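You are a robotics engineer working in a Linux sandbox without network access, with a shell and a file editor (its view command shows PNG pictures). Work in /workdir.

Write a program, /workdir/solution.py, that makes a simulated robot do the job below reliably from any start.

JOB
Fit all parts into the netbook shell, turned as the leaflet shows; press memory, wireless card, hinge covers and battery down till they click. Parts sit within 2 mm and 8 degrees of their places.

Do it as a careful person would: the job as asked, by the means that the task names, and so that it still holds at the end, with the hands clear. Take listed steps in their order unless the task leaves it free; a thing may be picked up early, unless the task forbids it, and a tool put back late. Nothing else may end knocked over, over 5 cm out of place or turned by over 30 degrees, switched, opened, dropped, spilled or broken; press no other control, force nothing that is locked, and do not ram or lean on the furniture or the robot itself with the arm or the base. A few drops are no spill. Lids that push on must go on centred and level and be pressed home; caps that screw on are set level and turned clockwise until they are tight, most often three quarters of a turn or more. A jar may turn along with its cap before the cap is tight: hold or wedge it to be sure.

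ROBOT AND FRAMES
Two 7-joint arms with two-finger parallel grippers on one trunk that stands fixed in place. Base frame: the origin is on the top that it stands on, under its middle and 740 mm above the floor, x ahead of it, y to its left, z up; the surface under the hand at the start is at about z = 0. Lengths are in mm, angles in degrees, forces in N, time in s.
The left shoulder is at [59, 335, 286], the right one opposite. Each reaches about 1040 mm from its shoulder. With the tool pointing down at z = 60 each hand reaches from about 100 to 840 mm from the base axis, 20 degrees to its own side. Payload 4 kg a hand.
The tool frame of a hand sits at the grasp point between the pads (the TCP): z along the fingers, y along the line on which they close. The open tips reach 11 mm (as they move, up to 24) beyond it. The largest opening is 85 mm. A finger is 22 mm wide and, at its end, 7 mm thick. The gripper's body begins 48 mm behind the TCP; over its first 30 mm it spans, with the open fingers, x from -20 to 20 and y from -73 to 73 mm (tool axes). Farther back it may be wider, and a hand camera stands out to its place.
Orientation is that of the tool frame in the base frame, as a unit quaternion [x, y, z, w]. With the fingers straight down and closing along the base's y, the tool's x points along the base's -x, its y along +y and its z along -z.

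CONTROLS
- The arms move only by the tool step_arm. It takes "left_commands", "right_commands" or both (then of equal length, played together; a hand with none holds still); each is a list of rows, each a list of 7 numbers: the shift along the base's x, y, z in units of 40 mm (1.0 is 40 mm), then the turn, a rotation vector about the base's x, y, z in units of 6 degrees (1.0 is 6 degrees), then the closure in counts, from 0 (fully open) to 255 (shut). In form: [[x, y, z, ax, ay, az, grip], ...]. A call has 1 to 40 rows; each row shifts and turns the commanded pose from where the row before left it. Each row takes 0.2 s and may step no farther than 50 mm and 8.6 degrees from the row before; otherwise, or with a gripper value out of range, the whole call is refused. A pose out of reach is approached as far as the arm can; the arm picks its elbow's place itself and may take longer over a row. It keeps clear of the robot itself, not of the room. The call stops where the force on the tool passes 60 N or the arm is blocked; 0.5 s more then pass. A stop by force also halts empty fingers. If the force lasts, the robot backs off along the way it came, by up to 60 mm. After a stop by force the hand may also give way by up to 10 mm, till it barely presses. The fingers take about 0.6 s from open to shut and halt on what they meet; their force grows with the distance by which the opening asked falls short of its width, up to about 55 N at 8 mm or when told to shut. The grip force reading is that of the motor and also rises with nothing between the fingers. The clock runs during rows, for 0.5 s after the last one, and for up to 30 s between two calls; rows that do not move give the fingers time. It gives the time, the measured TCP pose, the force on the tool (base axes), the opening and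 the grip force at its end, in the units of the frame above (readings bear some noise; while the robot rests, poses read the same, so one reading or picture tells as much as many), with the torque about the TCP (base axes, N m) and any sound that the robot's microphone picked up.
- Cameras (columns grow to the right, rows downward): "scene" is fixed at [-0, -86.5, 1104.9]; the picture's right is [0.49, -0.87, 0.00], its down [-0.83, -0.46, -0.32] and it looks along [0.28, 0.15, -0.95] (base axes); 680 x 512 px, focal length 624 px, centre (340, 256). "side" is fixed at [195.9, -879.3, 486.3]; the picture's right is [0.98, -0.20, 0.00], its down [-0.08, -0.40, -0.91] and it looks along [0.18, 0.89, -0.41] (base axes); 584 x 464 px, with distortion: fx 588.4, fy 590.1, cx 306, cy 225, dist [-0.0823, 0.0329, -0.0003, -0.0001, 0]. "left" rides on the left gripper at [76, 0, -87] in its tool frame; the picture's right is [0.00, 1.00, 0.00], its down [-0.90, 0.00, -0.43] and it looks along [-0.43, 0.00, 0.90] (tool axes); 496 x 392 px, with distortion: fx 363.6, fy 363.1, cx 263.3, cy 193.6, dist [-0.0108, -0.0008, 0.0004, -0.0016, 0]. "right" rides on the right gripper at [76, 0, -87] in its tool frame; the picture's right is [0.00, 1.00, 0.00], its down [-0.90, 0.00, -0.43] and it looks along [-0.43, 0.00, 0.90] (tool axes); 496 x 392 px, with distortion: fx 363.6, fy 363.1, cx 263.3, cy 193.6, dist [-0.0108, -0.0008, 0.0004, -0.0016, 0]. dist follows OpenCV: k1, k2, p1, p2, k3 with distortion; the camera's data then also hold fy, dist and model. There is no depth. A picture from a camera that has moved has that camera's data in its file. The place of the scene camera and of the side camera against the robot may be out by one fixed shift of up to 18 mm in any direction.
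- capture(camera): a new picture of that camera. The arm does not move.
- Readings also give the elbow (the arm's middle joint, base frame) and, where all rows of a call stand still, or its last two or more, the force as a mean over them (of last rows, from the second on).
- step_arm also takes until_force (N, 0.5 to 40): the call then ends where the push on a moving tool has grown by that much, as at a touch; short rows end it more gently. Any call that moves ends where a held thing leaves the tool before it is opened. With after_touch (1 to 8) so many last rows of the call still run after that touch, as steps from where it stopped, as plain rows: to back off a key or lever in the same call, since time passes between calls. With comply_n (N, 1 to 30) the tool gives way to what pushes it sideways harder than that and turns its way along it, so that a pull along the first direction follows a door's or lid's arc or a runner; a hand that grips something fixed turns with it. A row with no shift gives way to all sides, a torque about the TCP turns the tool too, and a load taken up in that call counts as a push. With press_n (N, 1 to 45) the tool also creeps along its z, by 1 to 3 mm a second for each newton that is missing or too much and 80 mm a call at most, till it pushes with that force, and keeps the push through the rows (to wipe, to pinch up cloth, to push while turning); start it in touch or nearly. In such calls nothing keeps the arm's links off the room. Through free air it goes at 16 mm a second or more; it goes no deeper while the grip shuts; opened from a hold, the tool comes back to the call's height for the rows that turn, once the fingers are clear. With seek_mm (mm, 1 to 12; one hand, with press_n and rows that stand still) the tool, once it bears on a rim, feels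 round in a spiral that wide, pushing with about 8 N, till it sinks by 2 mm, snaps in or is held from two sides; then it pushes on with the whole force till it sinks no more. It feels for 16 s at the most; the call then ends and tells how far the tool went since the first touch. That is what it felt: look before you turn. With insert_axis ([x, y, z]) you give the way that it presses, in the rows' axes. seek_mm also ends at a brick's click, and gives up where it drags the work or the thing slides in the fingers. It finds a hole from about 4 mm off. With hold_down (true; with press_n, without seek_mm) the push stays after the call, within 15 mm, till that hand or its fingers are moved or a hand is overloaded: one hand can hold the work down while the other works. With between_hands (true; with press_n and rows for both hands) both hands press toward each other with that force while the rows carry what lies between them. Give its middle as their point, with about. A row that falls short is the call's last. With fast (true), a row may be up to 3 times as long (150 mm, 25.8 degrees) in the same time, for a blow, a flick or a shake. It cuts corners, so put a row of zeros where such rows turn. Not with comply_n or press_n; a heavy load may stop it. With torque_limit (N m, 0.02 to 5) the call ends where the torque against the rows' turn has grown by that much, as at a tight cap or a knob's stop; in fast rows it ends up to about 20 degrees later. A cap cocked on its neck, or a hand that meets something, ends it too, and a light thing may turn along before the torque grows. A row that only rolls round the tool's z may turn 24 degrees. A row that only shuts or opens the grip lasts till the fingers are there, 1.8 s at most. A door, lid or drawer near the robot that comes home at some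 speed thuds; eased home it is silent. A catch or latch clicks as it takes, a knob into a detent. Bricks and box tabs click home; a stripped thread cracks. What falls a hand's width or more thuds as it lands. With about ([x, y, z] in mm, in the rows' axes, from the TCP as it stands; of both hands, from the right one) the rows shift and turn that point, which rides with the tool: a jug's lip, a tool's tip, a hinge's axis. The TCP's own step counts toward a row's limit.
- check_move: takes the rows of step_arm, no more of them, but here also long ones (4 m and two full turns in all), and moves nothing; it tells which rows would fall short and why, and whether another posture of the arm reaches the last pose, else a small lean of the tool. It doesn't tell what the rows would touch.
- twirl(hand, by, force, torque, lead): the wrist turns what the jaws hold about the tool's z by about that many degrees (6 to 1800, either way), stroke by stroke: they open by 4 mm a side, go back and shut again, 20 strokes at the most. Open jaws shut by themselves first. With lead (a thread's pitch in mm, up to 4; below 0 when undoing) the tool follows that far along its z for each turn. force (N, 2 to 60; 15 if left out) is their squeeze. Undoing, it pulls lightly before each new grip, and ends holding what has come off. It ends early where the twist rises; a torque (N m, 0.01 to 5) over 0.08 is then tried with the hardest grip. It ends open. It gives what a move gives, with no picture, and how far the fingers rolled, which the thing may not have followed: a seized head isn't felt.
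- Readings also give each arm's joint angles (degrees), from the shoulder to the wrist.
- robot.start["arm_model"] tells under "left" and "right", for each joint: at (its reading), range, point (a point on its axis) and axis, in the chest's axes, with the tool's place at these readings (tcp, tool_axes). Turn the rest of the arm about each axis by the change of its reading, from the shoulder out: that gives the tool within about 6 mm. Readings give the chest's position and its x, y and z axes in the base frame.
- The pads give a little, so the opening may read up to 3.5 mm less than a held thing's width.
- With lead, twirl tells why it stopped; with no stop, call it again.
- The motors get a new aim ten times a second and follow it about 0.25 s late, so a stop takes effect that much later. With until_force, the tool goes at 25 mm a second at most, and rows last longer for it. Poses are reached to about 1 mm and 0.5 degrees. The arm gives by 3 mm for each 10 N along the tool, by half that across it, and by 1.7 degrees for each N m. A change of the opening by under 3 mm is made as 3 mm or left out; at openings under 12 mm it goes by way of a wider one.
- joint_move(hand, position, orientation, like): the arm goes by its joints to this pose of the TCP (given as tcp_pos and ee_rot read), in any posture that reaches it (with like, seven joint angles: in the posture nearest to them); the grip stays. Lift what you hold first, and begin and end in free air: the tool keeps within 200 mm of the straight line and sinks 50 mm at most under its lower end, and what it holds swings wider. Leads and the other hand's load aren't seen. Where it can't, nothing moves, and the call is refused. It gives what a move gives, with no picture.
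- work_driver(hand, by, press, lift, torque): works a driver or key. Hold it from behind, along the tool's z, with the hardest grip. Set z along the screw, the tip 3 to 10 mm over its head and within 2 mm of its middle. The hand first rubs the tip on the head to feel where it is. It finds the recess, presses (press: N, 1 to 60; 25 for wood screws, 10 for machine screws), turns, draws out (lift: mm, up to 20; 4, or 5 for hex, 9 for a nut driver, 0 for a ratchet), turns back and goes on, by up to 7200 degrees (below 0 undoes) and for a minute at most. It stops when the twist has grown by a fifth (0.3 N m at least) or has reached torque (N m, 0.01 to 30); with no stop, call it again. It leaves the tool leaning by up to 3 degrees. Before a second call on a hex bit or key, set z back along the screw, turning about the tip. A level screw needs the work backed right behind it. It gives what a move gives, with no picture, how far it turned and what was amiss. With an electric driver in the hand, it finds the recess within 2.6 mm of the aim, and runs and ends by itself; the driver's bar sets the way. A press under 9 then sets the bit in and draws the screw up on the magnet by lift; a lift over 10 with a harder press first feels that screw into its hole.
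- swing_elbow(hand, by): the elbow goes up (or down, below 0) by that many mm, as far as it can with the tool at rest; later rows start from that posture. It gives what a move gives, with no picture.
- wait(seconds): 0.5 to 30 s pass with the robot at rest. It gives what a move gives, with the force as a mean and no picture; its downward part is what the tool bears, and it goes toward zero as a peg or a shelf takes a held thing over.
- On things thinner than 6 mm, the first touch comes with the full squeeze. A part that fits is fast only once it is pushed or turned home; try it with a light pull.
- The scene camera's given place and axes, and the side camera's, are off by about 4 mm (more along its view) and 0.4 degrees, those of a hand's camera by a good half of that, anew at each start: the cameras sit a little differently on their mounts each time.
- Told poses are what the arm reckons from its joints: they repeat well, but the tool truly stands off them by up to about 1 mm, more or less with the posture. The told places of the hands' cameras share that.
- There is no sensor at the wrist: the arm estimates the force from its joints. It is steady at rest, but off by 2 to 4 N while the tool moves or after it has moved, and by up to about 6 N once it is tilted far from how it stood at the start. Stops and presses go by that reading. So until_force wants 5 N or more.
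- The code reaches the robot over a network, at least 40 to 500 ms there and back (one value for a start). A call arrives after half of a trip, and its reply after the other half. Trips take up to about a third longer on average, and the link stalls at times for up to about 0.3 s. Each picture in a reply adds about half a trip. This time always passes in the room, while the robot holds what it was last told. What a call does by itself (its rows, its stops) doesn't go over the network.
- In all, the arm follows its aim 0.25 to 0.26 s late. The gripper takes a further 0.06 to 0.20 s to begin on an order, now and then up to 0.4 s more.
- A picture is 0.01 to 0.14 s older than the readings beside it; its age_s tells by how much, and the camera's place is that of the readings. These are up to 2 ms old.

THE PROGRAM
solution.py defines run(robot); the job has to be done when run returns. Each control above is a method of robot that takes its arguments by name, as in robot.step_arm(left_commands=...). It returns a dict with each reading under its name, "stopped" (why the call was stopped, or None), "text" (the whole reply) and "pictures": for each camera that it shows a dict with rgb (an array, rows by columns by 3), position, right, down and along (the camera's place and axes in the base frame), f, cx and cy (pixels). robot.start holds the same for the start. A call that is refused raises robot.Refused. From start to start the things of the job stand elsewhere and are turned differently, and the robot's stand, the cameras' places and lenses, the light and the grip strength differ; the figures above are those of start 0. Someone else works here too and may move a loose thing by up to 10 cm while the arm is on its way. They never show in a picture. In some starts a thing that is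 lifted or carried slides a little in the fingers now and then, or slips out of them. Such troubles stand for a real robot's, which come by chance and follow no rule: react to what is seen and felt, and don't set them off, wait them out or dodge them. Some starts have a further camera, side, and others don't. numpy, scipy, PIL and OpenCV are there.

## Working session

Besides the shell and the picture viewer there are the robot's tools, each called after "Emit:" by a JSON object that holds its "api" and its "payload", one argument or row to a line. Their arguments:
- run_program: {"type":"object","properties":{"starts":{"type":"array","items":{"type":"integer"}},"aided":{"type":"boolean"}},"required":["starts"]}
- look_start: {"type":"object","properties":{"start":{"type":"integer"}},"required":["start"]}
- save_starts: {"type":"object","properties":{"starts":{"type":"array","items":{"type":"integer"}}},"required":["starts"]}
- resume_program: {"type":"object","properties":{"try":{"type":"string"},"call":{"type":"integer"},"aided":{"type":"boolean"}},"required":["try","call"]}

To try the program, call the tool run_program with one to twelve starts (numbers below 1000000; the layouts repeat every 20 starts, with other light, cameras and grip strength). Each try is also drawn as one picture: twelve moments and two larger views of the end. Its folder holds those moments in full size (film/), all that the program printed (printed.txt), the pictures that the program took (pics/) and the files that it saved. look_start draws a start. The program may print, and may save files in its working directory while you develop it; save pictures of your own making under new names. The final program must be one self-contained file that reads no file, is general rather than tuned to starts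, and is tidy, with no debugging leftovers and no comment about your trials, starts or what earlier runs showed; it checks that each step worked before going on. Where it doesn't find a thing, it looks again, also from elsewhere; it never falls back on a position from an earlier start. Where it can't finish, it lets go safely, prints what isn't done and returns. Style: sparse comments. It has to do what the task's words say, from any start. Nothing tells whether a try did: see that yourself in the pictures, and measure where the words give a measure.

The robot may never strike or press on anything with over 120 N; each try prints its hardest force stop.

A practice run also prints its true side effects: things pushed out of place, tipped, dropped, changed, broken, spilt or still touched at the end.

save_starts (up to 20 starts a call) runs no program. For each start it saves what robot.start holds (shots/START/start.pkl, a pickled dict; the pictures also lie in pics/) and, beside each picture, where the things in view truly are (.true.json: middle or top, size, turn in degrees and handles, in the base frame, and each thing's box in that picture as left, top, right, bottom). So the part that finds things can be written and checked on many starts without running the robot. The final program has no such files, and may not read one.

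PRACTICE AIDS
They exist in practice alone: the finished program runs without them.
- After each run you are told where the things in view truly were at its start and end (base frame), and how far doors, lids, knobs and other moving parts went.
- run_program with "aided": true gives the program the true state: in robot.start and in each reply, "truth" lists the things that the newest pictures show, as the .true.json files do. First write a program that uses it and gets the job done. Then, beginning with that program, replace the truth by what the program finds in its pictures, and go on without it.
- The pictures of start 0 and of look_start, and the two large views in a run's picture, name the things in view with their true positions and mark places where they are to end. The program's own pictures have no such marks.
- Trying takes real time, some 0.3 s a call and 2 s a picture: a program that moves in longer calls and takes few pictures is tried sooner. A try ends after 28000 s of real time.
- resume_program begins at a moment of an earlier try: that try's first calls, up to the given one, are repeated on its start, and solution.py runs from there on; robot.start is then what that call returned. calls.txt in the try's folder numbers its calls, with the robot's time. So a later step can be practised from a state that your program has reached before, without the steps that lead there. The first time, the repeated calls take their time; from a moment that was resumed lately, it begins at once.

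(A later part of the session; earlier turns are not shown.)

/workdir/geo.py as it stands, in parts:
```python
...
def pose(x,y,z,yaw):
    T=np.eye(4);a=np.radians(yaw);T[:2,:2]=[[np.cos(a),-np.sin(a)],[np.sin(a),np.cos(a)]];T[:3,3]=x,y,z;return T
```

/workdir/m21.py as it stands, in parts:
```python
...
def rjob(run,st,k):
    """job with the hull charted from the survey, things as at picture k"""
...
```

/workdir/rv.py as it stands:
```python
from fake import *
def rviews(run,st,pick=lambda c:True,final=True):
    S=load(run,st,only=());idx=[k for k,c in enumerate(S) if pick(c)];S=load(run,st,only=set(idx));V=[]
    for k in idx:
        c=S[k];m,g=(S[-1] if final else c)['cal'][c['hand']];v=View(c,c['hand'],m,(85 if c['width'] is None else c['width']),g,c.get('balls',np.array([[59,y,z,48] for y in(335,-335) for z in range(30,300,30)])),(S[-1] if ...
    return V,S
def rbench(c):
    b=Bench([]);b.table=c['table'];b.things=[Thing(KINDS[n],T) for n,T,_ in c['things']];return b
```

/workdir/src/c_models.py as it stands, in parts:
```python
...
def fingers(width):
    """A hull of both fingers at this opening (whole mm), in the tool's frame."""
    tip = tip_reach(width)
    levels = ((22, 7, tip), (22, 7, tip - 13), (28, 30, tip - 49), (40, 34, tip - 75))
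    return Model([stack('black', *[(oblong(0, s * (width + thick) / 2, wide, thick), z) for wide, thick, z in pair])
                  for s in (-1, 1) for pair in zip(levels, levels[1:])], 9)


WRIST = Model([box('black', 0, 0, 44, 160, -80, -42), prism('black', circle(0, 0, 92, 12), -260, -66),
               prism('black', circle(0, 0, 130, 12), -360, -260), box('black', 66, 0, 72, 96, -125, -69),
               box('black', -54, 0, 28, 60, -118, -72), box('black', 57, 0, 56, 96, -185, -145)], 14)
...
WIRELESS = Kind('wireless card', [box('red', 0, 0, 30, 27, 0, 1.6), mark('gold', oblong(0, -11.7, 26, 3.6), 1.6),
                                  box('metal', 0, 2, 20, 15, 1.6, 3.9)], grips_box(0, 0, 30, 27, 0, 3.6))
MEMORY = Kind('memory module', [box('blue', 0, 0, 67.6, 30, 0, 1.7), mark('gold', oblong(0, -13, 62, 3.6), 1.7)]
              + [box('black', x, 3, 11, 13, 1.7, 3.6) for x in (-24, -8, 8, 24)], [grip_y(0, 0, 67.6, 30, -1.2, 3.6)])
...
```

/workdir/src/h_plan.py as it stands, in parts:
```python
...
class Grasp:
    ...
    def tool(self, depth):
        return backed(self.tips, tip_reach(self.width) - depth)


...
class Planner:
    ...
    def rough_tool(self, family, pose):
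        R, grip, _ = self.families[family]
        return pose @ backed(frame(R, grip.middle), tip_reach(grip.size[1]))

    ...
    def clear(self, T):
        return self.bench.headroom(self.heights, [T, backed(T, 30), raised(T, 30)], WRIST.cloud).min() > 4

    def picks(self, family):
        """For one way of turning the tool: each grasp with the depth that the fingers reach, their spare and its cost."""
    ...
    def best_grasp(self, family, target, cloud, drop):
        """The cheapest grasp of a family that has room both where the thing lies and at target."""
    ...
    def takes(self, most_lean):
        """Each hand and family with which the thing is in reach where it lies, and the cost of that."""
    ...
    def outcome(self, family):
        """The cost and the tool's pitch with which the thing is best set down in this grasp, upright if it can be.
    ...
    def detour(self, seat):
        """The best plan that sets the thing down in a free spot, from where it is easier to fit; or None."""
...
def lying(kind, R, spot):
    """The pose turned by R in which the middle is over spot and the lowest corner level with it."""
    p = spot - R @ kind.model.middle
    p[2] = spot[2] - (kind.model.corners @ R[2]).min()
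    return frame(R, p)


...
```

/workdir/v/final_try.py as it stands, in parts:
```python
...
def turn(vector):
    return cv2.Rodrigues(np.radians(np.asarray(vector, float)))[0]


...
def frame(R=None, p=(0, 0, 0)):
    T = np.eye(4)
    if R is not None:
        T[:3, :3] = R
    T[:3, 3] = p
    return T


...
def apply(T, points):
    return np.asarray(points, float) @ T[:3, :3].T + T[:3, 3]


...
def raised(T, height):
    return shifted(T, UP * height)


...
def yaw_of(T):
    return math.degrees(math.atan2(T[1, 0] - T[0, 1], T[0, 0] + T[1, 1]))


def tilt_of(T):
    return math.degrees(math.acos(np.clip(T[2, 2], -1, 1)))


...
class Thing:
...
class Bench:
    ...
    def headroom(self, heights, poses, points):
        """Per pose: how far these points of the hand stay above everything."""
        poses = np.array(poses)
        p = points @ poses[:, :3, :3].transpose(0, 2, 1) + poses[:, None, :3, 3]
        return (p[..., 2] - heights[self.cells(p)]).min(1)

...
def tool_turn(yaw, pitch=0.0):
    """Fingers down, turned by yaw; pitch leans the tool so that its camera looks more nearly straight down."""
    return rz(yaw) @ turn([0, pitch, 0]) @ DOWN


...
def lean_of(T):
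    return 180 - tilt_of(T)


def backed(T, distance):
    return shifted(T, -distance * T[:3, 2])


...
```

```bash
cd /workdir && cat src/g_arm.py
```

```text
# ---------------------------------------------------------------- the arms

CRUISE = 44.0
CAMERA_STAND = np.array([[0.28 * (105 - z), 0, z, 25] for z in range(105, 800, 40)] + [[0, 0, z, 110] for z in (800, 950)])
STAND_POSTS = [((0, 0), 48, 125), ((-60, 0), 60, 400)] + [((x, y), 16, 110) for x in (45, 62) for y in (-13, 13)]
HAND_BALLS = np.array([[0, 0, -40, 75], [66, 0, -110, 60], [0, 0, -150, 55], [0, 0, -205, 55], [0, 0, -260, 55]])
SHARES = np.linspace(0, 1, 9)[1:, None]
Posture = collections.namedtuple('Posture', 'span bearing aside bend winding elbow wrist')


class Slipped(Exception):
    """The held thing has left the fingers."""


def tool_turn(yaw, pitch=0.0):
    """Fingers down, turned by yaw; pitch leans the tool so that its camera looks more nearly straight down."""
    return rz(yaw) @ turn([0, pitch, 0]) @ DOWN


def yaw_and_lean(T):
    R = T[:3, :3] @ DOWN
    yaw = yaw_of(R)
    return yaw, turn_of(R @ rz(-yaw))


def lean_of(T):
    return 180 - tilt_of(T)


def backed(T, distance):
    return shifted(T, -distance * T[:3, 2])


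def link_balls(shoulder, elbow, wrist):
    """Balls, as rows of middle and radius, that fill the upper arm and the forearm."""
    return np.c_[np.vstack([shoulder + SHARES * (elbow - shoulder), elbow + SHARES * (wrist - elbow)]), np.full(16, 52)]


def gap_between(a, b):
    return (np.linalg.norm(a[:, None, :3] - b[:, :3], axis=2) - a[:, 3:] - b[:, 3]).min()


class Chain:
    """An arm's joints. The robot follows a pose with the least motion of them, and so does this model."""

    def __init__(self, start, side):
        model = start['arm_model'][side]
        chest = frame(np.array(start['chest axes']).T, start['chest position'])
        self.points, self.axes = apply(chest, model['point']), unit(model['axis']) @ chest[:3, :3].T
        self.tool = chest @ frame(Rotation.from_matrix(np.array(model['tool_axes']).T).as_matrix(), model['tcp'])
        self.zero, self.limits = np.array(model['at'], float), np.array(model['range'], float)
        self.limits += [[5, -5], [3, -3], [5, -5], [8, -1], [35, -35], [0, -2], [4, -4]]
        self.limits[5, 0] = 10

    def place(self, joints):
        """A point on each joint's axis, that axis, and the tool's pose."""
        R, p, points, axes = np.eye(3), np.zeros(3), [], []
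        for point, axis, angle in zip(self.points, self.axes, joints - self.zero):
            points.append(R @ point + p)
            axes.append(R @ axis)
            R = R @ turn(angle * axis)
            p = points[-1] - R @ point
        return np.array(points), np.array(axes), frame(R, p) @ self.tool

    def follow(self, joints, T):
        for _ in range(2):
            points, axes, tool = self.place(joints)
            J = np.vstack([np.cross(axes, tool[:3, 3] - points).T / 300, axes.T])
            error = np.r_[(T - tool)[:3, 3] / 300, cv2.Rodrigues(T[:3, :3] @ tool[:3, :3].T)[0].ravel()]
            joints = joints + np.degrees(J.T @ np.linalg.solve(J @ J.T + 1e-4 * np.eye(6), error))
        return joints

    def balls(self, joints):
        points, _, tool = self.place(joints)
        return np.vstack([link_balls(*points[1::2]), np.c_[apply(tool, HAND_BALLS[:, :3]), HAND_BALLS[:, 3]]])

    def margins(self, joints, others):
        """What is left to each joint's ends, to the camera stand and to the other arm's balls."""
        balls = self.balls(joints)
        return np.r_[joints - self.limits[:, 0], self.limits[:, 1] - joints,
                     gap_between(balls, CAMERA_STAND) / 3, (gap_between(balls, others) - 25) / 3]


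class Arm:
    """Moves one arm. goal is the commanded pose, pose the measured one.
    shift leads from its camera's told places into the frame that both arms share, offset from its tool's."""

    def __init__(self, robot, side):
        self.robot, self.side = robot, side
        self.chain = Chain(robot.start, side)
        self.shoulder, elbow, wrist = self.chain.points[1::2]
        self.upper, self.fore = norm(elbow - self.shoulder), norm(wrist - elbow)
        self.wrist = norm(self.chain.tool[:3, 3] - wrist)
        self.outward = 1 if side == 'left' else -1
        self.other = None
        self.mount, self.gain = MOUNT, 1.0
        self.counts = 0
        self.shift, self.offset = np.zeros(3), np.zeros(3)
        self.snaps = 0
        self.read(robot.start)
        self.goal = self.pose

    def read(self, reply):
        R = Rotation.from_quat(reply[self.side + '_ee_rot']).as_matrix()
        self.pose = frame(R, reply[self.side + '_tcp_pos'] + self.offset)
        self.force = np.array(reply[self.side + '_force'], float)
        self.width = float(reply[self.side + '_grip_width'])
        self.squeeze = float(reply[self.side + '_finger_force'])
        self.joints = np.array(reply[self.side + '_joint angles'], float)
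        self.elbow = np.array(reply[self.side + '_elbow'], float)
        self.snaps += 'snap' in reply.get('text', '')

    def shift_frame(self, shift):
        self.shift, self.offset = self.shift + shift, self.offset + shift
        self.pose, self.goal = shifted(self.pose, shift), shifted(self.goal, shift)

    def posture(self, T):
        """With the elbow up: the span from shoulder to wrist, its bearing, the last three joints' angles, and the elbow."""
        v = T[:3, 3] - self.wrist * T[:3, 2] - self.shoulder
        span, bearing = norm(v), math.atan2(v[1], v[0])
        d = min(max(span, 150.0), self.upper + self.fore - 1)
        slope = math.asin(v[2] / span) - math.acos((self.fore ** 2 + d ** 2 - self.upper ** 2) / (2 * self.fore * d))
        cb, sb, cs, ss = math.cos(bearing), math.sin(bearing), math.cos(slope), math.sin(slope)
        forearm = np.array([[-ss * cb, -ss * sb, cs], [sb, -cb, 0], [cs * cb, cs * sb, ss]])
        M = forearm @ T[:3, :3]
        aside = math.degrees(math.atan2(-M[1, 2], -M[0, 2]))
        return Posture(span, math.degrees(bearing), aside, tilt_of(M), wrap(aside - yaw_of(M)),
                       self.shoulder + v - self.fore * forearm[2], self.shoulder + v)

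    def strain(self, T):
        """0 for a comfortable pose, infinite for one out of reach."""
        p = self.posture(T)
        if not (252 < p.span < self.upper + self.fore - 12 and 15 < p.bend < 112 and abs(p.aside) < 115
                and abs(p.winding) < 163 and abs(p.bearing) < 140
                and gap_between(link_balls(self.shoulder, p.elbow, p.wrist), CAMERA_STAND) > 10):
            return math.inf
        return (max(0, p.span - 640) + max(0, 330 - p.span) + max(0, abs(p.winding) - 115) + 3 * max(0, 28 - p.bend)
                + max(0, abs(p.aside) - 70)) / 30

    def path(self, A, B, winding, step):
        """Poses from A to B, swinging round the shoulder and turning the way that the last joint allows."""
        (yaw_a, lean_a), (yaw_b, lean_b) = yaw_and_lean(A), yaw_and_lean(B)
        first, last = self.posture(A), self.posture(B)
        begin, end = winding + wrap(first.winding - winding), last.winding
        if abs(wrap(yaw_b - yaw_a)) < 15 and abs(wrap(end - begin)) < 25:
            end = begin + wrap(end - begin)
        change = (end - last.aside + last.bearing) - (begin - first.aside + first.bearing)
        change += wrap(yaw_b - yaw_a - change)
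        a, b = A[:3, 3], B[:3, 3]
        za, zb = (complex(*(p - self.shoulder)[:2]) for p in (a, b))
        sweep = np.angle(zb) - np.angle(za)
        swing = math.degrees(sweep) if abs(sweep) >= 0.3 else 0.0
        lean_b = rz(-swing) @ lean_b
        length = norm([sweep * max(abs(za), abs(zb)), abs(zb) - abs(za), (b - a)[2]]) if swing else norm(b - a)
        angle = abs(change) + norm(lean_b - lean_a) + abs(sweep) * max(norm(lean_a), norm(lean_b))
        n = max(1, math.ceil(length / step), math.ceil(angle / 8))
        poses = []
        for s in np.arange(1, n + 1) / n:
            p = a + s * (b - a)
            if swing:
                z = (abs(za) + s * (abs(zb) - abs(za))) * np.exp(1j * (np.angle(za) + s * sweep))
                p[:2] = self.shoulder[:2] + [z.real, z.imag]
            poses.append(frame(turn(rz(s * swing) @ (lean_a + s * (lean_b - lean_a))) @ tool_turn(yaw_a + s * change), p))
        return poses, end

    def legs(self, stops, step=45.0):
        legs, last, winding = [], self.goal, -self.joints[6] * self.outward
        for stop in stops:
            leg, winding = self.path(last, stop, winding, step)
            legs.append(leg)
            last = stop
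        return legs

    def rows(self, poses):
        return [[float(x) for x in np.r_[(B[:3, 3] - A[:3, 3]) / 40, turn_of(B[:3, :3] @ A[:3, :3].T) / 6]] + [self.counts]
                for A, B in zip([self.goal] + poses, poses)]

    def foresees(self, stops):
        """Whether the way through these poses leaves every margin, or makes none worse that is used up already."""
        joints, others = self.joints, self.other.chain.balls(self.other.joints)[4:]
        least = np.minimum(0, self.chain.margins(joints, others) - 2)
        for T in sum(self.legs(stops), []):
            joints = self.chain.follow(joints, T)
            if (self.chain.margins(joints, others) < least).any():
                return False
        return True

    def can(self, stops):
        """Asks the robot whether it could go through these poses."""
        legs = self.legs(stops)
        for stride in (1, 2, 3, 5, 8):
            poses = [T for leg in legs for T in leg[::-stride][::-1]]
            if len(poses) <= 40:
                break
        try:
            reply = self.robot.check_move(**{self.side + '_commands': self.rows(poses)})
        except self.robot.Refused:
            return False
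        return 'fall short' not in reply['text']

    def send(self, rows, **options):
        reply = self.robot.step_arm(**{self.side + '_commands': rows}, **options)
        self.read(reply)
        return reply['stopped']

    def still(self, n):
        return [[0.0] * 6 + [self.counts]] * n

    def move(self, *stops, rest=1, step=45.0, **options):
        """Goes through these poses, halting briefly at each; tells whether nothing stopped it."""
        poses = [T for leg in self.legs(stops, step) for T in leg + leg[-1:] * (len(leg) > 1)]
        rows = self.rows(poses) + self.still(rest)
        for k in range(0, len(rows), 40):
            if self.send(rows[k:k + 40], **options):
                self.goal = self.pose
                return False
        self.goal = stops[-1]
        return True

    def command_for(self, T):
        """The command that brings the tool to T, if it stands off its command as it does now."""
        return frame(T[:3, :3] @ self.pose[:3, :3].T @ self.goal[:3, :3], T[:3, 3] + self.goal[:3, 3] - self.pose[:3, 3])

    def home_in(self, T, share=1.0):
        """Comes to T always from the same side, so that the joints' friction leaves the same error each time."""
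        T = self.command_for(nudged(self.pose, share * twist_between(self.pose, T)))
        above = backed(T, 5)
        return self.move(nudged(above, [1.2, 1.2, 0, 0, 0, 0.8]), above, backed(T, 2), T, until_force=12)

    def approach(self, T, way):
        """Comes gently to T, the last bit along this way; tells whether it met nothing."""
        return self.move(self.command_for(shifted(T, -6 * way)), self.command_for(T), step=5, until_force=12)

    def feel(self, T, way, force):
        """Goes this way until it is level with T or a touch has halted it twice in one place; returns what is left to go."""
        left = (T - self.pose)[:3, 3] @ way
        for _ in range(4):
            arrived = self.move(shifted(self.goal, left * way), step=2.5, until_force=force)
            before, left = left, (T - self.pose)[:3, 3] @ way
            if abs(left) < 0.35 or before - left < 0.6 or (arrived and left > 1):
                break
        return left

    def seek(self, force):
        """Feels round for the way down, bearing lightly on the rim."""
        self.send(self.still(3), press_n=force, seek_mm=2.5, insert_axis=[0, 0, -1])
        self.goal = self.pose

    def open_to(self, width):
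        self.counts = int(np.clip(round((85.2 - width) * 3), 0, 255))

    def jaws(self, width):
        self.open_to(width)
        self.send(self.still(1))
        self.send(self.still(1))

    def raise_elbow(self):
        way = unit(self.pose[:3, 3] - self.wrist * self.pose[:3, 2] - self.shoulder)
        out = self.elbow - self.shoulder
        out -= (out @ way) * way
        top = unit(UP - way[2] * way)
        if unit(out) @ top < 0.94 and norm(out) * top[2] - out[2] > 8:
            try:
                self.read(self.robot.swing_elbow(hand=self.side, by=float(norm(out) * top[2] - out[2])))
            except self.robot.Refused:
                pass

    def unwind(self):
        """Takes the usual posture, if the shoulder or the wrist is turned the other way round."""
        p = self.posture(self.pose)
        if max(abs(self.joints[2]), abs(self.joints[4]), abs(self.joints[0] + p.bearing * self.outward)) > 95:
            like = [-p.bearing * self.outward, 20, 0, 90, 0, p.bend, self.joints[6]]
            R = rz(-self.joints[6] * self.outward - p.winding) @ self.pose[:3, :3]
            try:
                self.read(self.robot.joint_move(hand=self.side, position=(self.pose[:3, 3] - self.offset).tolist(), like=like,
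                                                orientation=Rotation.from_matrix(R).as_quat().tolist()))
                self.goal = self.pose
            except self.robot.Refused:
                pass

    def look(self):
        trunks = [[*arm.shoulder[:2], z, 48] for arm in (self, self.other) for z in range(30, 300, 30)]
        balls = np.vstack([trunks, self.chain.balls(self.joints)[:16], self.other.chain.balls(self.other.joints)])
        picture = self.robot.capture(camera=self.side)['pictures'][self.side]
        view = View(picture, self.side, self.mount, self.width, self.gain, balls, self.shift)
        self.offset = self.offset + view.tool[:3, 3] - self.pose[:3, 3]
        self.pose = view.tool
        return view


class Hand(Arm):
    """An arm that knows the bench and what it holds.
    hold is the held thing's pose in the tool's frame as last seen, and grasped that pose as it should be."""

    def __init__(self, robot, side):
        super().__init__(robot, side)
        self.bench = None
        self.held, self.hold, self.grasped = None, None, None
        self.part_width, self.grip_width = 0.0, 0.0
        self.parked = False
        self.parking = list(itertools.product((70, 90, 50, 30, 10, -10, -25), (420, 350, 300)))

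    def send(self, rows, **options):
        stopped = super().send(rows, **options)
        if self.held and (self.width < self.grip_width - 3.5 or self.squeeze < 2 or 'left the tool' in (stopped or '')):
            self.goal = self.pose
            raise Slipped
        return stopped

    def look(self):
        view = super().look()
        if self.held:
            self.held.pose = view.tool @ self.hold
        return view

    def low_points(self):
        points = [fingers(round(w)).cloud for w in {self.width, max(0.0, 85.2 - self.counts / 3)}]
        if self.held:
            points.append(apply(self.hold, self.held.kind.model.edge_points[::3]))
        return np.vstack(points)

    def lifted(self, T, height=CRUISE):
        return raised(T, max(0.0, self.bench.table + height - apply(T, self.low_points())[:, 2].min()))

    def routes(self, B):
        """Ways to B as lists of stops, each with the legs on which the fingers have to be clear of everything."""
        A = self.goal
        yield [B], [0]
        first, last = self.posture(A), self.posture(B)
        bearings = (first.bearing + last.bearing) / 2, first.bearing, last.bearing, -30 * self.outward
        for height in (CRUISE, 110, 200, 330):
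            a, b = self.lifted(A, height), self.lifted(B, height)
            yield [a, b, B], [1]
            for radius, bearing in itertools.product((430, 520, 360, 300), bearings):
                spot = self.shoulder * [1, 1, 0] + rz(bearing) @ [radius, 0, max(a[2, 3], b[2, 3])]
                c, d = (self.lifted(frame(tool_turn(bearing + p.winding + 180), spot), height) for p in (first, last))
                yield [a, c, d, b, B], [1, 2, 3]

    def clears(self, heights, poses, points, may_escape=False):
        """Whether these points stay clear of the room; where they aren't at first, they may only get clearer."""
        room = self.bench.headroom(heights, poses, points)
        if may_escape or apply(poses[0], points)[:, 2].min() > UNSEEN:
            return (room >= np.minimum(2, np.maximum.accumulate(room) - 12)).all() and room[-1] > 0
        return room.min() > 4

    def travel(self, B):
        """Goes to B by a way that is clear of the room and in the arm's reach; tells whether it got there."""
        heights, low = self.bench.heights(self.held), self.low_points()
        refusals = 0
        for stops, open_legs in self.routes(B):
            legs = self.legs(stops, 20.0)
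            if not (self.clears(heights, sum((legs[k] for k in open_legs), []), low)
                    and self.clears(heights, [self.goal] + sum(legs, []), WRIST.cloud, True)):
                continue
            stops = [T for T, last in zip(stops, [self.goal] + stops) if np.abs(T - last).max() > 1e-3] or [B]
            if not self.foresees(stops):
                continue
            if self.can(stops):
                self.parked = False
                if not self.move(*stops):
                    self.move(raised(self.goal, 30))
                    return False
                self.raise_elbow()
                if norm(self.pose[:3, 3] - B[:3, 3]) > 2.5:
                    self.goal = self.pose
                return norm(self.pose[:3, 3] - B[:3, 3]) < 8
            refusals += 1
            if refusals == 12:
                break
        return False

    def viewpoints(self, point, distance, seen, side):
        """Poses that show point, best first: easy to reach, unlike the views seen, and from this side if one is given."""
        options, now = [], self.posture(self.goal).winding
        for yaw, pitch, far in itertools.product(range(0, 360, 20), (-14, 0, 20, 38), (1.0, 1.35, 1.9)):
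            R = tool_turn(yaw, pitch)
            way = R @ self.mount[:3, 2]
            T = frame(R, point - far * distance * way - R @ self.mount[:3, 3])
            cost = self.strain(T) + 6 * (far - 1) + abs(pitch) / 60 + abs(self.posture(T).winding - now) / 120
            for view in seen:
                cost += 5 * max(0.0, 1 - norm(way - unit(point - view.camera[:3, 3])) / 0.62)
            if side is not None:
                cost += 10 * (1 + way @ side)
            if cost < math.inf:
                options.append((cost, T, far * distance))
        heights, low = self.bench.heights(), self.low_points()
        for cost, T, far in sorted(options, key=lambda option: option[0]):
            sight = apply(self.mount, np.outer(np.arange(20, 30 if side is UP else far - 50, 8), UP))
            if self.bench.headroom(heights, [T], np.vstack([WRIST.cloud, low, sight]))[0] > 8:
                yield cost, T

    def glance(self, point, distance, seen=(), side=None):
        """A picture of point, or None if this hand can't get one."""
        if not self.held:
            self.open_to(85)
        for _, T in itertools.islice(self.viewpoints(point, distance, seen, side), 0, 12, 2):
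            if self.travel(T):
                return self.look()
        return None

    def peek(self, inward):
        """A picture from on high that is taken without reaching out any further, for a room that isn't known yet."""
        self.open_to(85)
        self.unwind()
        out = (self.pose[:3, 3] - self.wrist * self.pose[:3, 2] - self.shoulder) * [1, 1, 0]
        wrist = self.shoulder * [1, 1, 0] + unit(out) * min(380.0, norm(out)) + UP * (390 + self.wrist)
        yaw = math.degrees(math.atan2(out[1], out[0])) - inward * self.outward
        T = backed(frame(tool_turn(yaw, 12), wrist), -self.wrist)
        return self.look() if self.foresees([T]) and self.can([T]) and self.move(T) else None

    def park(self):
        """Out of the other arm's way: to the side if there is room, else drawn in."""
        self.open_to(85)
        for place in list(self.parking):
            if not self.parked:
                bearing, radius = place[0] * self.outward, place[1]
                T = frame(tool_turn(bearing + 180), self.shoulder * [1, 1, 0] + rz(bearing) @ [radius, 0, 345])
                self.parked = self.bench.headroom(self.bench.heights(), [T], WRIST.cloud)[0] > 10 and self.travel(T)
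                if self.parked:
                    self.parking.sort(key=lambda other: other[0] != place[0])
                    self.unwind()
```

```bash
cd /workdir && export OMP_NUM_THREADS=1 OPENBLAS_NUM_THREADS=1 && sed -n 105,225p src/c_models.py && cat > c18.py <<'E'
from m21 import *
j,V,S=rjob(19,68,111);b=j.bench
for kind in (WIRELESS,MEMORY):
    b.things=[t for t in b.things if not(t.kind is kind and not t.seat)]
    th=Thing(kind,lying(kind,turn([180,0,0]),np.array([*apply(b.things[0].pose,[-230,-20,0])[:2],b.table+8])));b.things.append(th)
    p=Planner(b,j.hands,th,collections.Counter())
    for hand,fam,cost in p.takes(52):
        T=p.rough_tool(fam,th.pose)
        pk=p.picks(fam)
        print(kind.name,hand.side,fam,round(lean_of(T)),round(cost,1),p.outcome(fam),len(pk),[ (round(k[1],1),p.clear(th.pose@k[0].tool(k[1]))) for k in pk[:3]])
E
python3 c18.py
```

```text
               prism('black', circle(0, 0, 130, 12), -360, -260), box('black', 66, 0, 72, 96, -125, -69),
               box('black', -54, 0, 28, 60, -118, -72), box('black', 57, 0, 56, 96, -185, -145)], 14)


class Grip:
    """A pair of opposite faces: their middle, the axis between them, and their extent (across, along the axis, up)."""

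    def __init__(self, middle, axis, size, cost=0.0):
        self.middle, self.axis, self.size, self.cost = np.array(middle, float), np.array(axis, float), size, cost


def grip_x(x, y, w, d, z0, z1, cost=0.0):
    return Grip((x, y, (z0 + z1) / 2), (1, 0, 0), (d, w, z1 - z0), cost)


def grip_y(x, y, w, d, z0, z1, cost=0.0):
    return Grip((x, y, (z0 + z1) / 2), (0, 1, 0), (w, d, z1 - z0), cost)


def grips_box(x, y, w, d, z0, z1, cost=0.0):
    return [grip_x(x, y, w, d, z0, z1, cost), grip_y(x, y, w, d, z0, z1, cost)]


def grips_block(w, d, h):
    return grips_box(0, 0, w, d, 0, h) + [Grip((0, 0, h / 2), (0, 0, 1), (w, h, d))]


def grips_round(diameter, h):
    return ([Grip((0, 0, h / 2), rz(a)[:, 0], (2, diameter, h)) for a in range(0, 180, 15)]
            + [Grip((0, 0, h / 2), UP, (0.7 * diameter, h, 0.7 * diameter))])


class Sign:
    """Pairs of a dark and a light point, on the face whose frame is given; plain faces have less contrast than least."""

    def __init__(self, face, dark, light, least=0.3):
        self.normal, self.least = face[:3, 2], least
        self.dark, self.light = (apply(face, np.c_[points, np.zeros(len(points))]) for points in (dark, light))


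class Kind:
    """A sort of thing. turns: in how many turns about z it is alike (0: in all); flips: alike upside down;
    rests: which of its directions may point up besides z; signs: what tells a block's faces apart."""

    def __init__(self, name, solids, grips=(), turns=1, flips=False, rests=(), signs=(), spacing=1.6):
        self.name, self.model, self.grips, self.signs = name, Model(solids, spacing), grips, signs
        self.turns, self.flips, self.rests = turns, flips, unit([UP, *rests])
        self.flip = frame(turn([180, 0, 0]), 2 * self.model.middle)
        self.stuff = np.bincount(self.model.skin_stuffs).argmax()

    def twins(self):
        """The moves after which a block fills nearly the same room, one for each side that its top may face."""
        size, middle = self.model.size, self.model.middle
        turns = [turn(v) for v in ([0, 0, 0], [180, 0, 0], [90, 0, 0], [-90, 0, 0], [0, 90, 0], [0, -90, 0])]
        return [frame(R, middle - R @ middle) for R in turns if np.abs(np.abs(R @ size) - size).max() < 1.3]

    def alike(self):
        """The moves after which it looks the same."""
        moves = [flat(0, 0, 0, 360 * k / (self.turns or 24)) for k in range(self.turns or 24)]
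        return moves + [T @ self.flip for T in moves if self.flips]

    def apart(self, A, B):
        """How far its corners lie apart in two poses."""
        return min(np.linalg.norm(apply(A @ T - B, self.model.box), axis=1).max() for T in self.alike())

    def resting(self, up):
        """If this direction of it points up: on which of its rests it comes to lie, and through what angle it falls."""
        ups = np.array([rz(360 * k / (self.turns or 24)) @ up for k in range(self.turns or 24)])
        if self.flips:
            ups[:, 2] = np.abs(ups[:, 2])
        nearness = (ups @ self.rests.T).max(0)
        return self.rests[nearness.argmax()], math.degrees(math.acos(min(1.0, nearness.max())))


ANY_FACE = ((1, 0, 0), (0, 1, 0), (0, 0, -1))
INLET_ENDS = [frame(np.array([[0, 0, s], [s, 0, 0], [0, 1, 0]]), (9 * s, 0, 10)) for s in (-1, 1)]

SHELL = Kind('shell', shell_solids(), spacing=2.2)
SPEAKER = Kind('speaker', [box('black', 0, 0, 20, 28, 0, 14.4), mark('metal', circle(0, 0, 16, 20), 14.4),
                           mark('black', circle(0, 0, 13, 20), 14.4, 2)], grips_block(20, 28, 14.4), 2, rests=ANY_FACE,
               signs=[Sign(flat(0, 0, 14.4), circle(0, 0, 9), circle(0, 0, 14.5), 0.1)])
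READER = Kind('card reader', [box('yellow', 0, 0, 36.1, 24.1, 0, 10.3), mark('black', oblong(0, 0, 27, 3), 10.3)],
              grips_block(36, 24, 10.3), 2, rests=ANY_FACE,
              signs=[Sign(flat(0, 0, 10.3), oblong(0, 0, 16, 0.5), oblong(0, 0, 16, 12))])
DRIVE = Kind('flash drive', [box('metal', 0, 0, 54, 39, 0, 10), mark('label', oblong(0, 0, 42, 30), 10),
                             mark('orange', oblong(0, 10.5, 42, 9), 10, 2)], grips_box(0, 0, 54, 39, 0, 10), spacing=2)
PORT = Kind('port board', [box('green', 0, 0, 44, 34, 0, 1.8), box('metal', 13, 0, 16, 28, 1.8, 12)]
            + holes([(-15, -9), (-15, 9)], 1.8, 5.2, 9.3), grips_box(13, 0, 16, 28, 1.8, 12))
INLET = Kind('charging inlet', [box('purple', 0, 0, 18, 14, 0, 14.4)]
             + [mark('black', circle(0, 0, 5, 12), 0).moved(T) for T in INLET_ENDS], grips_block(18, 14, 14.4), 2,
             rests=ANY_FACE, signs=[Sign(T, circle(0, 0, 1.5), circle(0, 0, 7.5)) for T in INLET_ENDS], spacing=1.2)
BUFFER = Kind('drive buffer', [prism('red', circle(0, 0, 11, 20), 0, 13)] + holes([(0, 0)], 13, 4.4),
              grips_round(11, 13), 0, flips=True, rests=[(1, 0, 0)], spacing=1.2)
BOARD = Kind('main board', board_solids(), [grip_y(-3, -24, 18, 34.8, 2, 6.5), grip_y(51, -24, 18, 34.8, 2, 6.5, 4),
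                                            grip_x(46, 22, 34.8, 31.8, 2, 6.5, 4), grip_x(-62, -4, 16, 26, 2, 14, 4)],
             spacing=2.2)
# The coin's side mirrors the ground, so only its top is looked for.
COIN = Kind('coin cell', [Solid(prism('mirror', circle(0, 0, 24, 24), 0, 5).points, 'mirror', True)], grips_round(24, 5), 0)
WIRELESS = Kind('wireless card', [box('red', 0, 0, 30, 27, 0, 1.6), mark('gold', oblong(0, -11.7, 26, 3.6), 1.6),
                                  box('metal', 0, 2, 20, 15, 1.6, 3.9)], grips_box(0, 0, 30, 27, 0, 3.6))
MEMORY = Kind('memory module', [box('blue', 0, 0, 67.6, 30, 0, 1.7), mark('gold', oblong(0, -13, 62, 3.6), 1.7)]
              + [box('black', x, 3, 11, 13, 1.7, 3.6) for x in (-24, -8, 8, 24)], [grip_y(0, 0, 67.6, 30, -1.2, 3.6)])
FAN = Kind('fan', [box('black', 0, 0, 45, 45, 0, 10.6), mark('hole', circle(0, 0, 40.6, 24), 10.6),
                   mark('black', circle(0, 0, 17), 10.6, 2), mark('metal', circle(0, 0, 13.6), 10.6, 3)],
           grips_box(0, 0, 45, 45, 0, 10.6), 4, spacing=2)
SINK = Kind('heat sink', [box('copper', 0, 0, 34.4, 34, 0, 12), box('copper', 0, 0, 58, 12, 0, 1.6)]
            + holes([(-23, 0), (23, 0)], 1.6, 5), grips_box(0, 0, 34.4, 34, 0, 12), 2)
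HINGE = Kind('hinge', [box('metal', 0, 0, 24, 36, 0, 2), tapered('metal', 14, 10, 2, 15, 18, 2)]
             + holes([(0, -12), (0, 12)], 2, 5.2), grips_box(0, 0, 14, 10, 2, 15), 2,
             rests=[(0.91, 0, -0.41), (0, 0.72, -0.7)], spacing=1.4)
COVER = Kind('hinge cover', [rounded_box('black', 19.2, 15.2, 18, 2)], grips_block(19, 15, 18), 2, rests=ANY_FACE,
             signs=[Sign(frame(turn([180, 0, 0])), sides(19.2, 15.2, 3.6), sides(19.2, 15.2, 2), 0.235)], spacing=1.2)
BATTERY = Kind('battery', [box('black', 0, 0, 186, 44, 0, 19), mark('label', oblong(0, 0, 90.4, 30.4), 19),
                           mark('print', oblong(28, 0, 24, 16), 19, 2)],
               [grip_y(x, 0, 30, 44, 0, 19, abs(x) / 10) for x in (0, 25, -25, 50, -50)], spacing=2.5)
STRIP = Kind('foam strip', [box('grey', 0, 0, 60, 8, 0, 7)], turns=2)
PAD = Kind('foam pad', [box('grey', 0, 0, 20, 24, 0, 7)], turns=2)
MAT = Kind('mat', [box('mat', 0, 0, 700, 310, 0, MAT_THICKNESS)], turns=2, spacing=3)
CARDS = MEMORY, WIRELESS
CLICKING = *CARDS, COVER, BATTERY
LEAFLET = Model([stack('label', (oblong(0, 1, 423, 2), 0), (oblong(0, 138, 423, 2), 275))], 6)
wireless card left 12 45 3.9 (np.float64(38.0), np.float64(67.5)) 14 [(np.float64(1.5), np.False_), (np.float64(2.3), np.False_), (np.float64(2.8), np.False_)]
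wireless card left 13 34 3.9 (np.float64(40.25), np.float64(67.5)) 21 [(np.float64(2.8), np.True_), (np.float64(3.2), np.True_), (np.float64(3.4), np.True_)]
wireless card left 14 22 3.9 (inf, 0.0) 21 [(np.float64(3.2), np.True_), (np.float64(3.5), np.True_), (np.float64(3.5), np.True_)]
wireless card right 15 11 2.6 (inf, 0.0) 24 [(np.float64(3.2), np.True_), (np.float64(3.4), np.True_), (np.float64(3.6), np.True_)]
wireless card right 16 0 0.0 (inf, 0.0) 27 [(np.float64(3.5), np.True_), (np.float64(3.5), np.True_), (np.float64(3.5), np.True_)]
wireless card left 17 11 2.3 (inf, 0.0) 24 [(np.float64(3.3), np.True_), (np.float64(3.3), np.True_), (np.float64(3.6), np.True_)]
wireless card right 17 11 0.8 (inf, 0.0) 24 [(np.float64(3.3), np.True_), (np.float64(3.3), np.True_), (np.float64(3.6), np.True_)]
wireless card left 18 22 2.9 (inf, 0.0) 20 [(np.float64(2.3), np.True_), (np.float64(2.5), np.True_), (np.float64(2.1), np.True_)]
wireless card right 18 22 2.1 (inf, 0.0) 20 [(np.float64(2.3), np.True_), (np.float64(2.5), np.True_), (np.float64(2.1), np.True_)]
wireless card right 19 34 4.1 (inf, 0.0) 10 [(np.float64(0.8), np.True_), (np.float64(2.9), np.True_), (np.float64(3.3), np.True_)]
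wireless card left 44 45 3.0 (np.float64(38.0), np.float64(67.5)) 2 [(np.float64(4.2), np.False_), (np.float64(5.1), np.False_)]
wireless card left 45 34 2.2 (np.float64(40.25), np.float64(67.5)) 10 [(np.float64(0.8), np.True_), (np.float64(2.9), np.True_), (np.float64(3.3), np.True_)]
wireless card right 45 34 3.9 (np.float64(40.25), np.float64(67.5)) 10 [(np.float64(0.8), np.True_), (np.float64(2.9), np.True_), (np.float64(3.3), np.True_)]
wireless card left 46 22 1.5 (inf, 0.0) 20 [(np.float64(2.3), np.True_), (np.float64(2.5), np.True_), (np.float64(2.1), np.True_)]
wireless card right 46 22 2.2 (inf, 0.0) 20 [(np.float64(2.3), np.True_), (np.float64(2.5), np.True_), (np.float64(2.1), np.True_)]
wireless card left 47 11 1.3 (inf, 0.0) 24 [(np.float64(3.3), np.True_), (np.float64(3.3), np.True_), (np.float64(3.6), np.True_)]
wireless card right 47 11 1.8 (inf, 0.0) 24 [(np.float64(3.3), np.True_), (np.float64(3.3), np.True_), (np.float64(3.6), np.True_)]
wireless card right 48 0 1.3 (inf, 0.0) 27 [(np.float64(3.5), np.True_), (np.float64(3.5), np.True_), (np.float64(3.5), np.True_)]
wireless card right 49 11 4.0 (inf, 0.0) 24 [(np.float64(3.2), np.True_), (np.float64(3.4), np.True_), (np.float64(3.6), np.True_)]
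wireless card left 76 45 3.0 (np.float64(38.0), np.float64(67.5)) 3 [(np.float64(2.8), np.False_), (np.float64(1.6), np.False_), (np.float64(2.1), np.False_)]
wireless card left 77 34 2.2 (np.float64(40.25), np.float64(67.5)) 0 []
wireless card left 78 22 1.5 (inf, 0.0) 0 []
wireless card right 78 22 3.5 (inf, 0.0) 0 []
wireless card left 79 11 0.8 (inf, 0.0) 2 [(np.float64(1.8), np.True_), (np.float64(1.5), np.True_)]
wireless card right 79 11 1.5 (inf, 0.0) 2 [(np.float64(1.8), np.True_), (np.float64(1.5), np.True_)]
wireless card right 80 0 0.0 (inf, 0.0) 1 [(np.float64(1.6), np.True_)]
wireless card right 81 11 0.8 (inf, 0.0) 0 []
wireless card right 82 22 1.5 (inf, 0.0) 0 []
wireless card right 83 34 2.2 (inf, 0.0) 0 []
wireless card right 84 45 3.5 (inf, 0.0) 0 []
wireless card right 108 45 3.0 (np.float64(38.0), np.float64(67.5)) 0 []
wireless card right 109 34 2.2 (np.float64(40.25), np.float64(67.5)) 0 []
wireless card right 110 22 1.5 (inf, 0.0) 0 []
wireless card right 111 11 0.8 (inf, 0.0) 0 []
wireless card right 112 0 0.0 (inf, 0.0) 1 [(np.float64(1.6), np.True_)]
wireless card right 113 11 1.9 (inf, 0.0) 2 [(np.float64(1.8), np.True_), (np.float64(1.5), np.True_)]
wireless card right 114 22 3.9 (inf, 0.0) 0 []
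memory module left 12 45 3.0 (np.float64(38.0), np.float64(67.5)) 15 [(np.float64(3.1), np.False_), (np.float64(1.2), np.False_), (np.float64(4.5), np.False_)]
memory module left 13 34 2.2 (np.float64(40.25), np.float64(67.5)) 7 [(np.float64(2.5), np.True_), (np.float64(1.7), np.True_), (np.float64(2.1), np.True_)]
memory module left 14 22 1.5 (inf, 0.0) 0 []
memory module right 14 22 3.5 (inf, 0.0) 0 []
memory module left 15 11 0.8 (inf, 0.0) 0 []
memory module right 15 11 1.5 (inf, 0.0) 0 []
memory module right 16 0 0.0 (inf, 0.0) 0 []
memory module right 17 11 0.8 (inf, 0.0) 0 []
memory module right 18 22 1.5 (inf, 0.0) 0 []
memory module right 19 34 2.2 (inf, 0.0) 0 []
memory module right 20 45 3.5 (inf, 0.0) 6 [(np.float64(3.0), np.False_), (np.float64(3.3), np.False_), (np.float64(3.5), np.False_)]
memory module right 44 45 3.0 (np.float64(38.0), np.float64(67.5)) 6 [(np.float64(3.0), np.False_), (np.float64(3.3), np.False_), (np.float64(3.5), np.False_)]
memory module right 45 34 2.2 (np.float64(40.25), np.float64(67.5)) 0 []
memory module right 46 22 1.5 (inf, 0.0) 0 []
memory module right 47 11 0.8 (inf, 0.0) 0 []
memory module right 48 0 0.0 (inf, 0.0) 0 []
memory module right 49 11 1.9 (inf, 0.0) 0 []
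memory module right 50 22 3.9 (inf, 0.0) 0 []
```

```bash
cd /workdir && export OMP_NUM_THREADS=1 OPENBLAS_NUM_THREADS=1 && sed -n 92,108p src/c_models.py && cat > c18.py <<'E'
from m21 import *
j,V,S=rjob(19,68,111);b=j.bench
for kind in (WIRELESS,MEMORY):
    b.things=[t for t in b.things if not(t.kind is kind and not t.seat)]
    th=Thing(kind,lying(kind,turn([180,0,0]),np.array([*apply(b.things[0].pose,[-230,-20,0])[:2],b.table+8])));b.things.append(th)
    p=Planner(b,j.hands,th,collections.Counter())
    for fam in (13,45):
        for g,depth,spare,c in p.picks(fam)[:12:2]:
            tool=g.tool(depth)
            for pitch in (56.25,67.5):
                R=tool_turn(0,pitch)@p.families[fam][0].T
                T=lying(kind,R,np.array([0,0,0.]))@tool
                print(kind.name,fam,pitch,round(g.cost(depth),1),'lowest wrist',apply(T,WRIST.cloud)[:,2].min().round(1),'fingers',apply(T,fingers(round(g.width)).cloud)[:,2].min().round(1),'tilt',round(tilt_of(frame(R))))
E
python3 c18.py; cat v/t22_a.txt v/t22_b.txt
```

```text
            for s in (-1, 1) for stuff, span in (('black', (0.1, 1.6)), ('grey', (1.6, 6.7)))]


@functools.lru_cache(maxsize=None)
def fingers(width):
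    """A hull of both fingers at this opening (whole mm), in the tool's frame."""
    tip = tip_reach(width)
    levels = ((22, 7, tip), (22, 7, tip - 13), (28, 30, tip - 49), (40, 34, tip - 75))
    return Model([stack('black', *[(oblong(0, s * (width + thick) / 2, wide, thick), z) for wide, thick, z in pair])
                  for s in (-1, 1) for pair in zip(levels, levels[1:])], 9)


WRIST = Model([box('black', 0, 0, 44, 160, -80, -42), prism('black', circle(0, 0, 92, 12), -260, -66),
               prism('black', circle(0, 0, 130, 12), -360, -260), box('black', 66, 0, 72, 96, -125, -69),
               box('black', -54, 0, 28, 60, -118, -72), box('black', 57, 0, 56, 96, -185, -145)], 14)


wireless card 13 56.25 4.9 lowest wrist 13.5 fingers 7.7 tilt 90
wireless card 13 67.5 4.9 lowest wrist -10.3 fingers 5.8 tilt 79
wireless card 13 56.25 4.3 lowest wrist 13.2 fingers 7.4 tilt 90
wireless card 13 67.5 4.3 lowest wrist -10.5 fingers 5.5 tilt 79
wireless card 13 56.25 7.0 lowest wrist 15.8 fingers 10.0 tilt 90
wireless card 13 67.5 7.0 lowest wrist -8.0 fingers 8.0 tilt 79
wireless card 13 56.25 4.8 lowest wrist 11.1 fingers 5.4 tilt 90
wireless card 13 67.5 4.8 lowest wrist -12.6 fingers 3.4 tilt 79
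wireless card 13 56.25 4.0 lowest wrist 10.7 fingers 4.9 tilt 90
wireless card 13 67.5 4.0 lowest wrist -12.9 fingers 3.1 tilt 79
wireless card 13 56.25 4.2 lowest wrist 8.5 fingers 2.7 tilt 90
wireless card 13 67.5 4.2 lowest wrist -15.2 fingers 0.9 tilt 79
wireless card 45 56.25 8.6 lowest wrist 10.1 fingers 4.3 tilt 90
wireless card 45 67.5 8.6 lowest wrist -14.1 fingers 2.0 tilt 79
wireless card 45 56.25 4.2 lowest wrist 6.1 fingers 0.3 tilt 90
wireless card 45 67.5 4.2 lowest wrist -17.5 fingers -1.5 tilt 79
wireless card 45 56.25 4.1 lowest wrist 2.7 fingers -3.0 tilt 90
wireless card 45 67.5 4.1 lowest wrist -20.9 fingers -4.8 tilt 79
wireless card 45 56.25 3.7 lowest wrist 2.4 fingers -3.4 tilt 90
wireless card 45 67.5 3.7 lowest wrist -21.1 fingers -5.1 tilt 79
wireless card 45 56.25 4.2 lowest wrist -1.1 fingers -6.9 tilt 90
wireless card 45 67.5 4.2 lowest wrist -24.5 fingers -8.5 tilt 79
memory module 13 56.25 5.9 lowest wrist 45.2 fingers 39.4 tilt 90
memory module 13 67.5 5.9 lowest wrist 20.5 fingers 36.6 tilt 79
memory module 13 56.25 6.7 lowest wrist 49.2 fingers 43.4 tilt 90
memory module 13 67.5 6.7 lowest wrist 24.3 fingers 40.3 tilt 79
memory module 13 56.25 5.4 lowest wrist 51.5 fingers 45.7 tilt 90
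memory module 13 67.5 5.4 lowest wrist 26.8 fingers 42.8 tilt 79
memory module 13 56.25 4.1 lowest wrist 50.4 fingers 44.6 tilt 90
memory module 13 67.5 4.1 lowest wrist 26.0 fingers 42.1 tilt 79
```

```bash
cd /workdir && export OMP_NUM_THREADS=1 OPENBLAS_NUM_THREADS=1 && cat > c18.py <<'E'
from m21 import *
j,V,S=rjob(19,68,111);b=j.bench
for kind in (WIRELESS,MEMORY):
    b.things=[t for t in b.things if not(t.kind is kind and not t.seat)]
    th=Thing(kind,lying(kind,turn([180,0,0]),np.array([*apply(b.things[0].pose,[-230,-20,0])[:2],b.table+8])));b.things.append(th)
    p=Planner(b,j.hands,th,collections.Counter())
    seat=next(s for s in j.seats if s.kind is kind)
    def choose(options,cloud_at,seat):
        print(kind.name,len(options))
        for cost,hand,fam,target in sorted(options,key=lambda o:o[0])[:14]:
            g,depth,_,_=p.picks(fam)[0];T=target@g.tool(depth)
            print(round(cost,1),hand.side,fam,target[:3,3].round(),round(yaw_of(T)),b.headroom(p.heights,[T,backed(T,30),raised(T,30)],WRIST.cloud).round(),p.best_grasp(fam,target,cloud_at(target),0.) is not None)
    p.choose=choose
    p.detour(seat)
    b.things.remove(th)
E
python3 c18.py; cat v/t22_a.txt v/t22_b.txt; uptime
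```

```text
 16:23:15 up 14:32,  0 users,  load average: 1.71, 0.78, 0.51Traceback (most recent call last):
  File "/workdir/c18.py", line 14, in <module>
    p.detour(seat)
    ~~~~~~~~^^^^^^
  File "/workdir/src/h_plan.py", line 174, in detour
    goal = seat.poses()[0][:3, 3]
           ~~~~~~~~~~^^
  File "/workdir/src/f_bench.py", line 37, in poses
    return [self.on.thing.pose @ self.place @ T for T in self.kind.alike()]
            ^^^^^^^^^^^^^^^^^^
AttributeError: 'NoneType' object has no attribute 'pose'
```

```bash
cd /workdir && export OMP_NUM_THREADS=1 OPENBLAS_NUM_THREADS=1 && sed -i 's/seat=next(s for s in j.seats if s.kind is kind)/seat=j.seats[0]/' c18.py && python3 c18.py; cat v/t22_a.txt v/t22_b.txt; uptime
```

```text
wireless card 25
47.8 right 45 [224. 192.  41.] -30 [-11. -51.  19.] False
48.6 left 45 [  79. -118.   33.] 0 [-22.  -6.   8.] False
48.7 left 45 [399. 173.  41.] 30 [ -797. -1086.  -767.] False
48.7 right 45 [219. 122.  41.] -30 [ -1. -41.  29.] False
48.8 right 45 [ 84. 112.  33.] 0 [-22.   3.   8.] False
48.8 left 45 [ 209. -162.   41.] 30 [-12. -19.  18.] False
48.8 left 45 [ 418. -201.   41.] 60 [-151. -149. -121.] False
49.0 left 45 [398. 171.  41.] -90 [-1. 11. 29.] False
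49.1 left 45 [ 416. -202.   41.] 180 [-4. -1. 26.] False
49.1 right 45 [ 418. -204.   41.] -60 [   6. -146.   36.] False
49.3 right 45 [ 418. -201.   41.] 90 [-4.  7. 26.] False
49.4 right 45 [ 419. -203.   41.] -30 [-1045. -1334. -1015.] False
49.5 right 45 [219. 122.  41.] 0 [ -86. -136.  -56.] False
50.2 left 13 [  79. -118.   33.] 0 [-19.  -6.  11.] False
memory module 6
49.2 left 13 [ 418. -201.   61.] 60 [-116. -115.  -86.] False
49.5 left 13 [  79. -118.   53.] 0 [12. 38. 42.] True
49.5 left 13 [ 209. -207.   61.] 30 [22.  8. 52.] True
50.0 left 13 [ 416. -202.   61.] 180 [26. 33. 56.] True
50.9 left 13 [ 416. -203.   61.] -150 [-552. -551. -522.] False
52.8 left 13 [  78. -116.   53.] 60 [-38. -27.  -8.] False
 16:23:30 up 14:33,  0 users,  load average: 1.93, 0.88, 0.55
```

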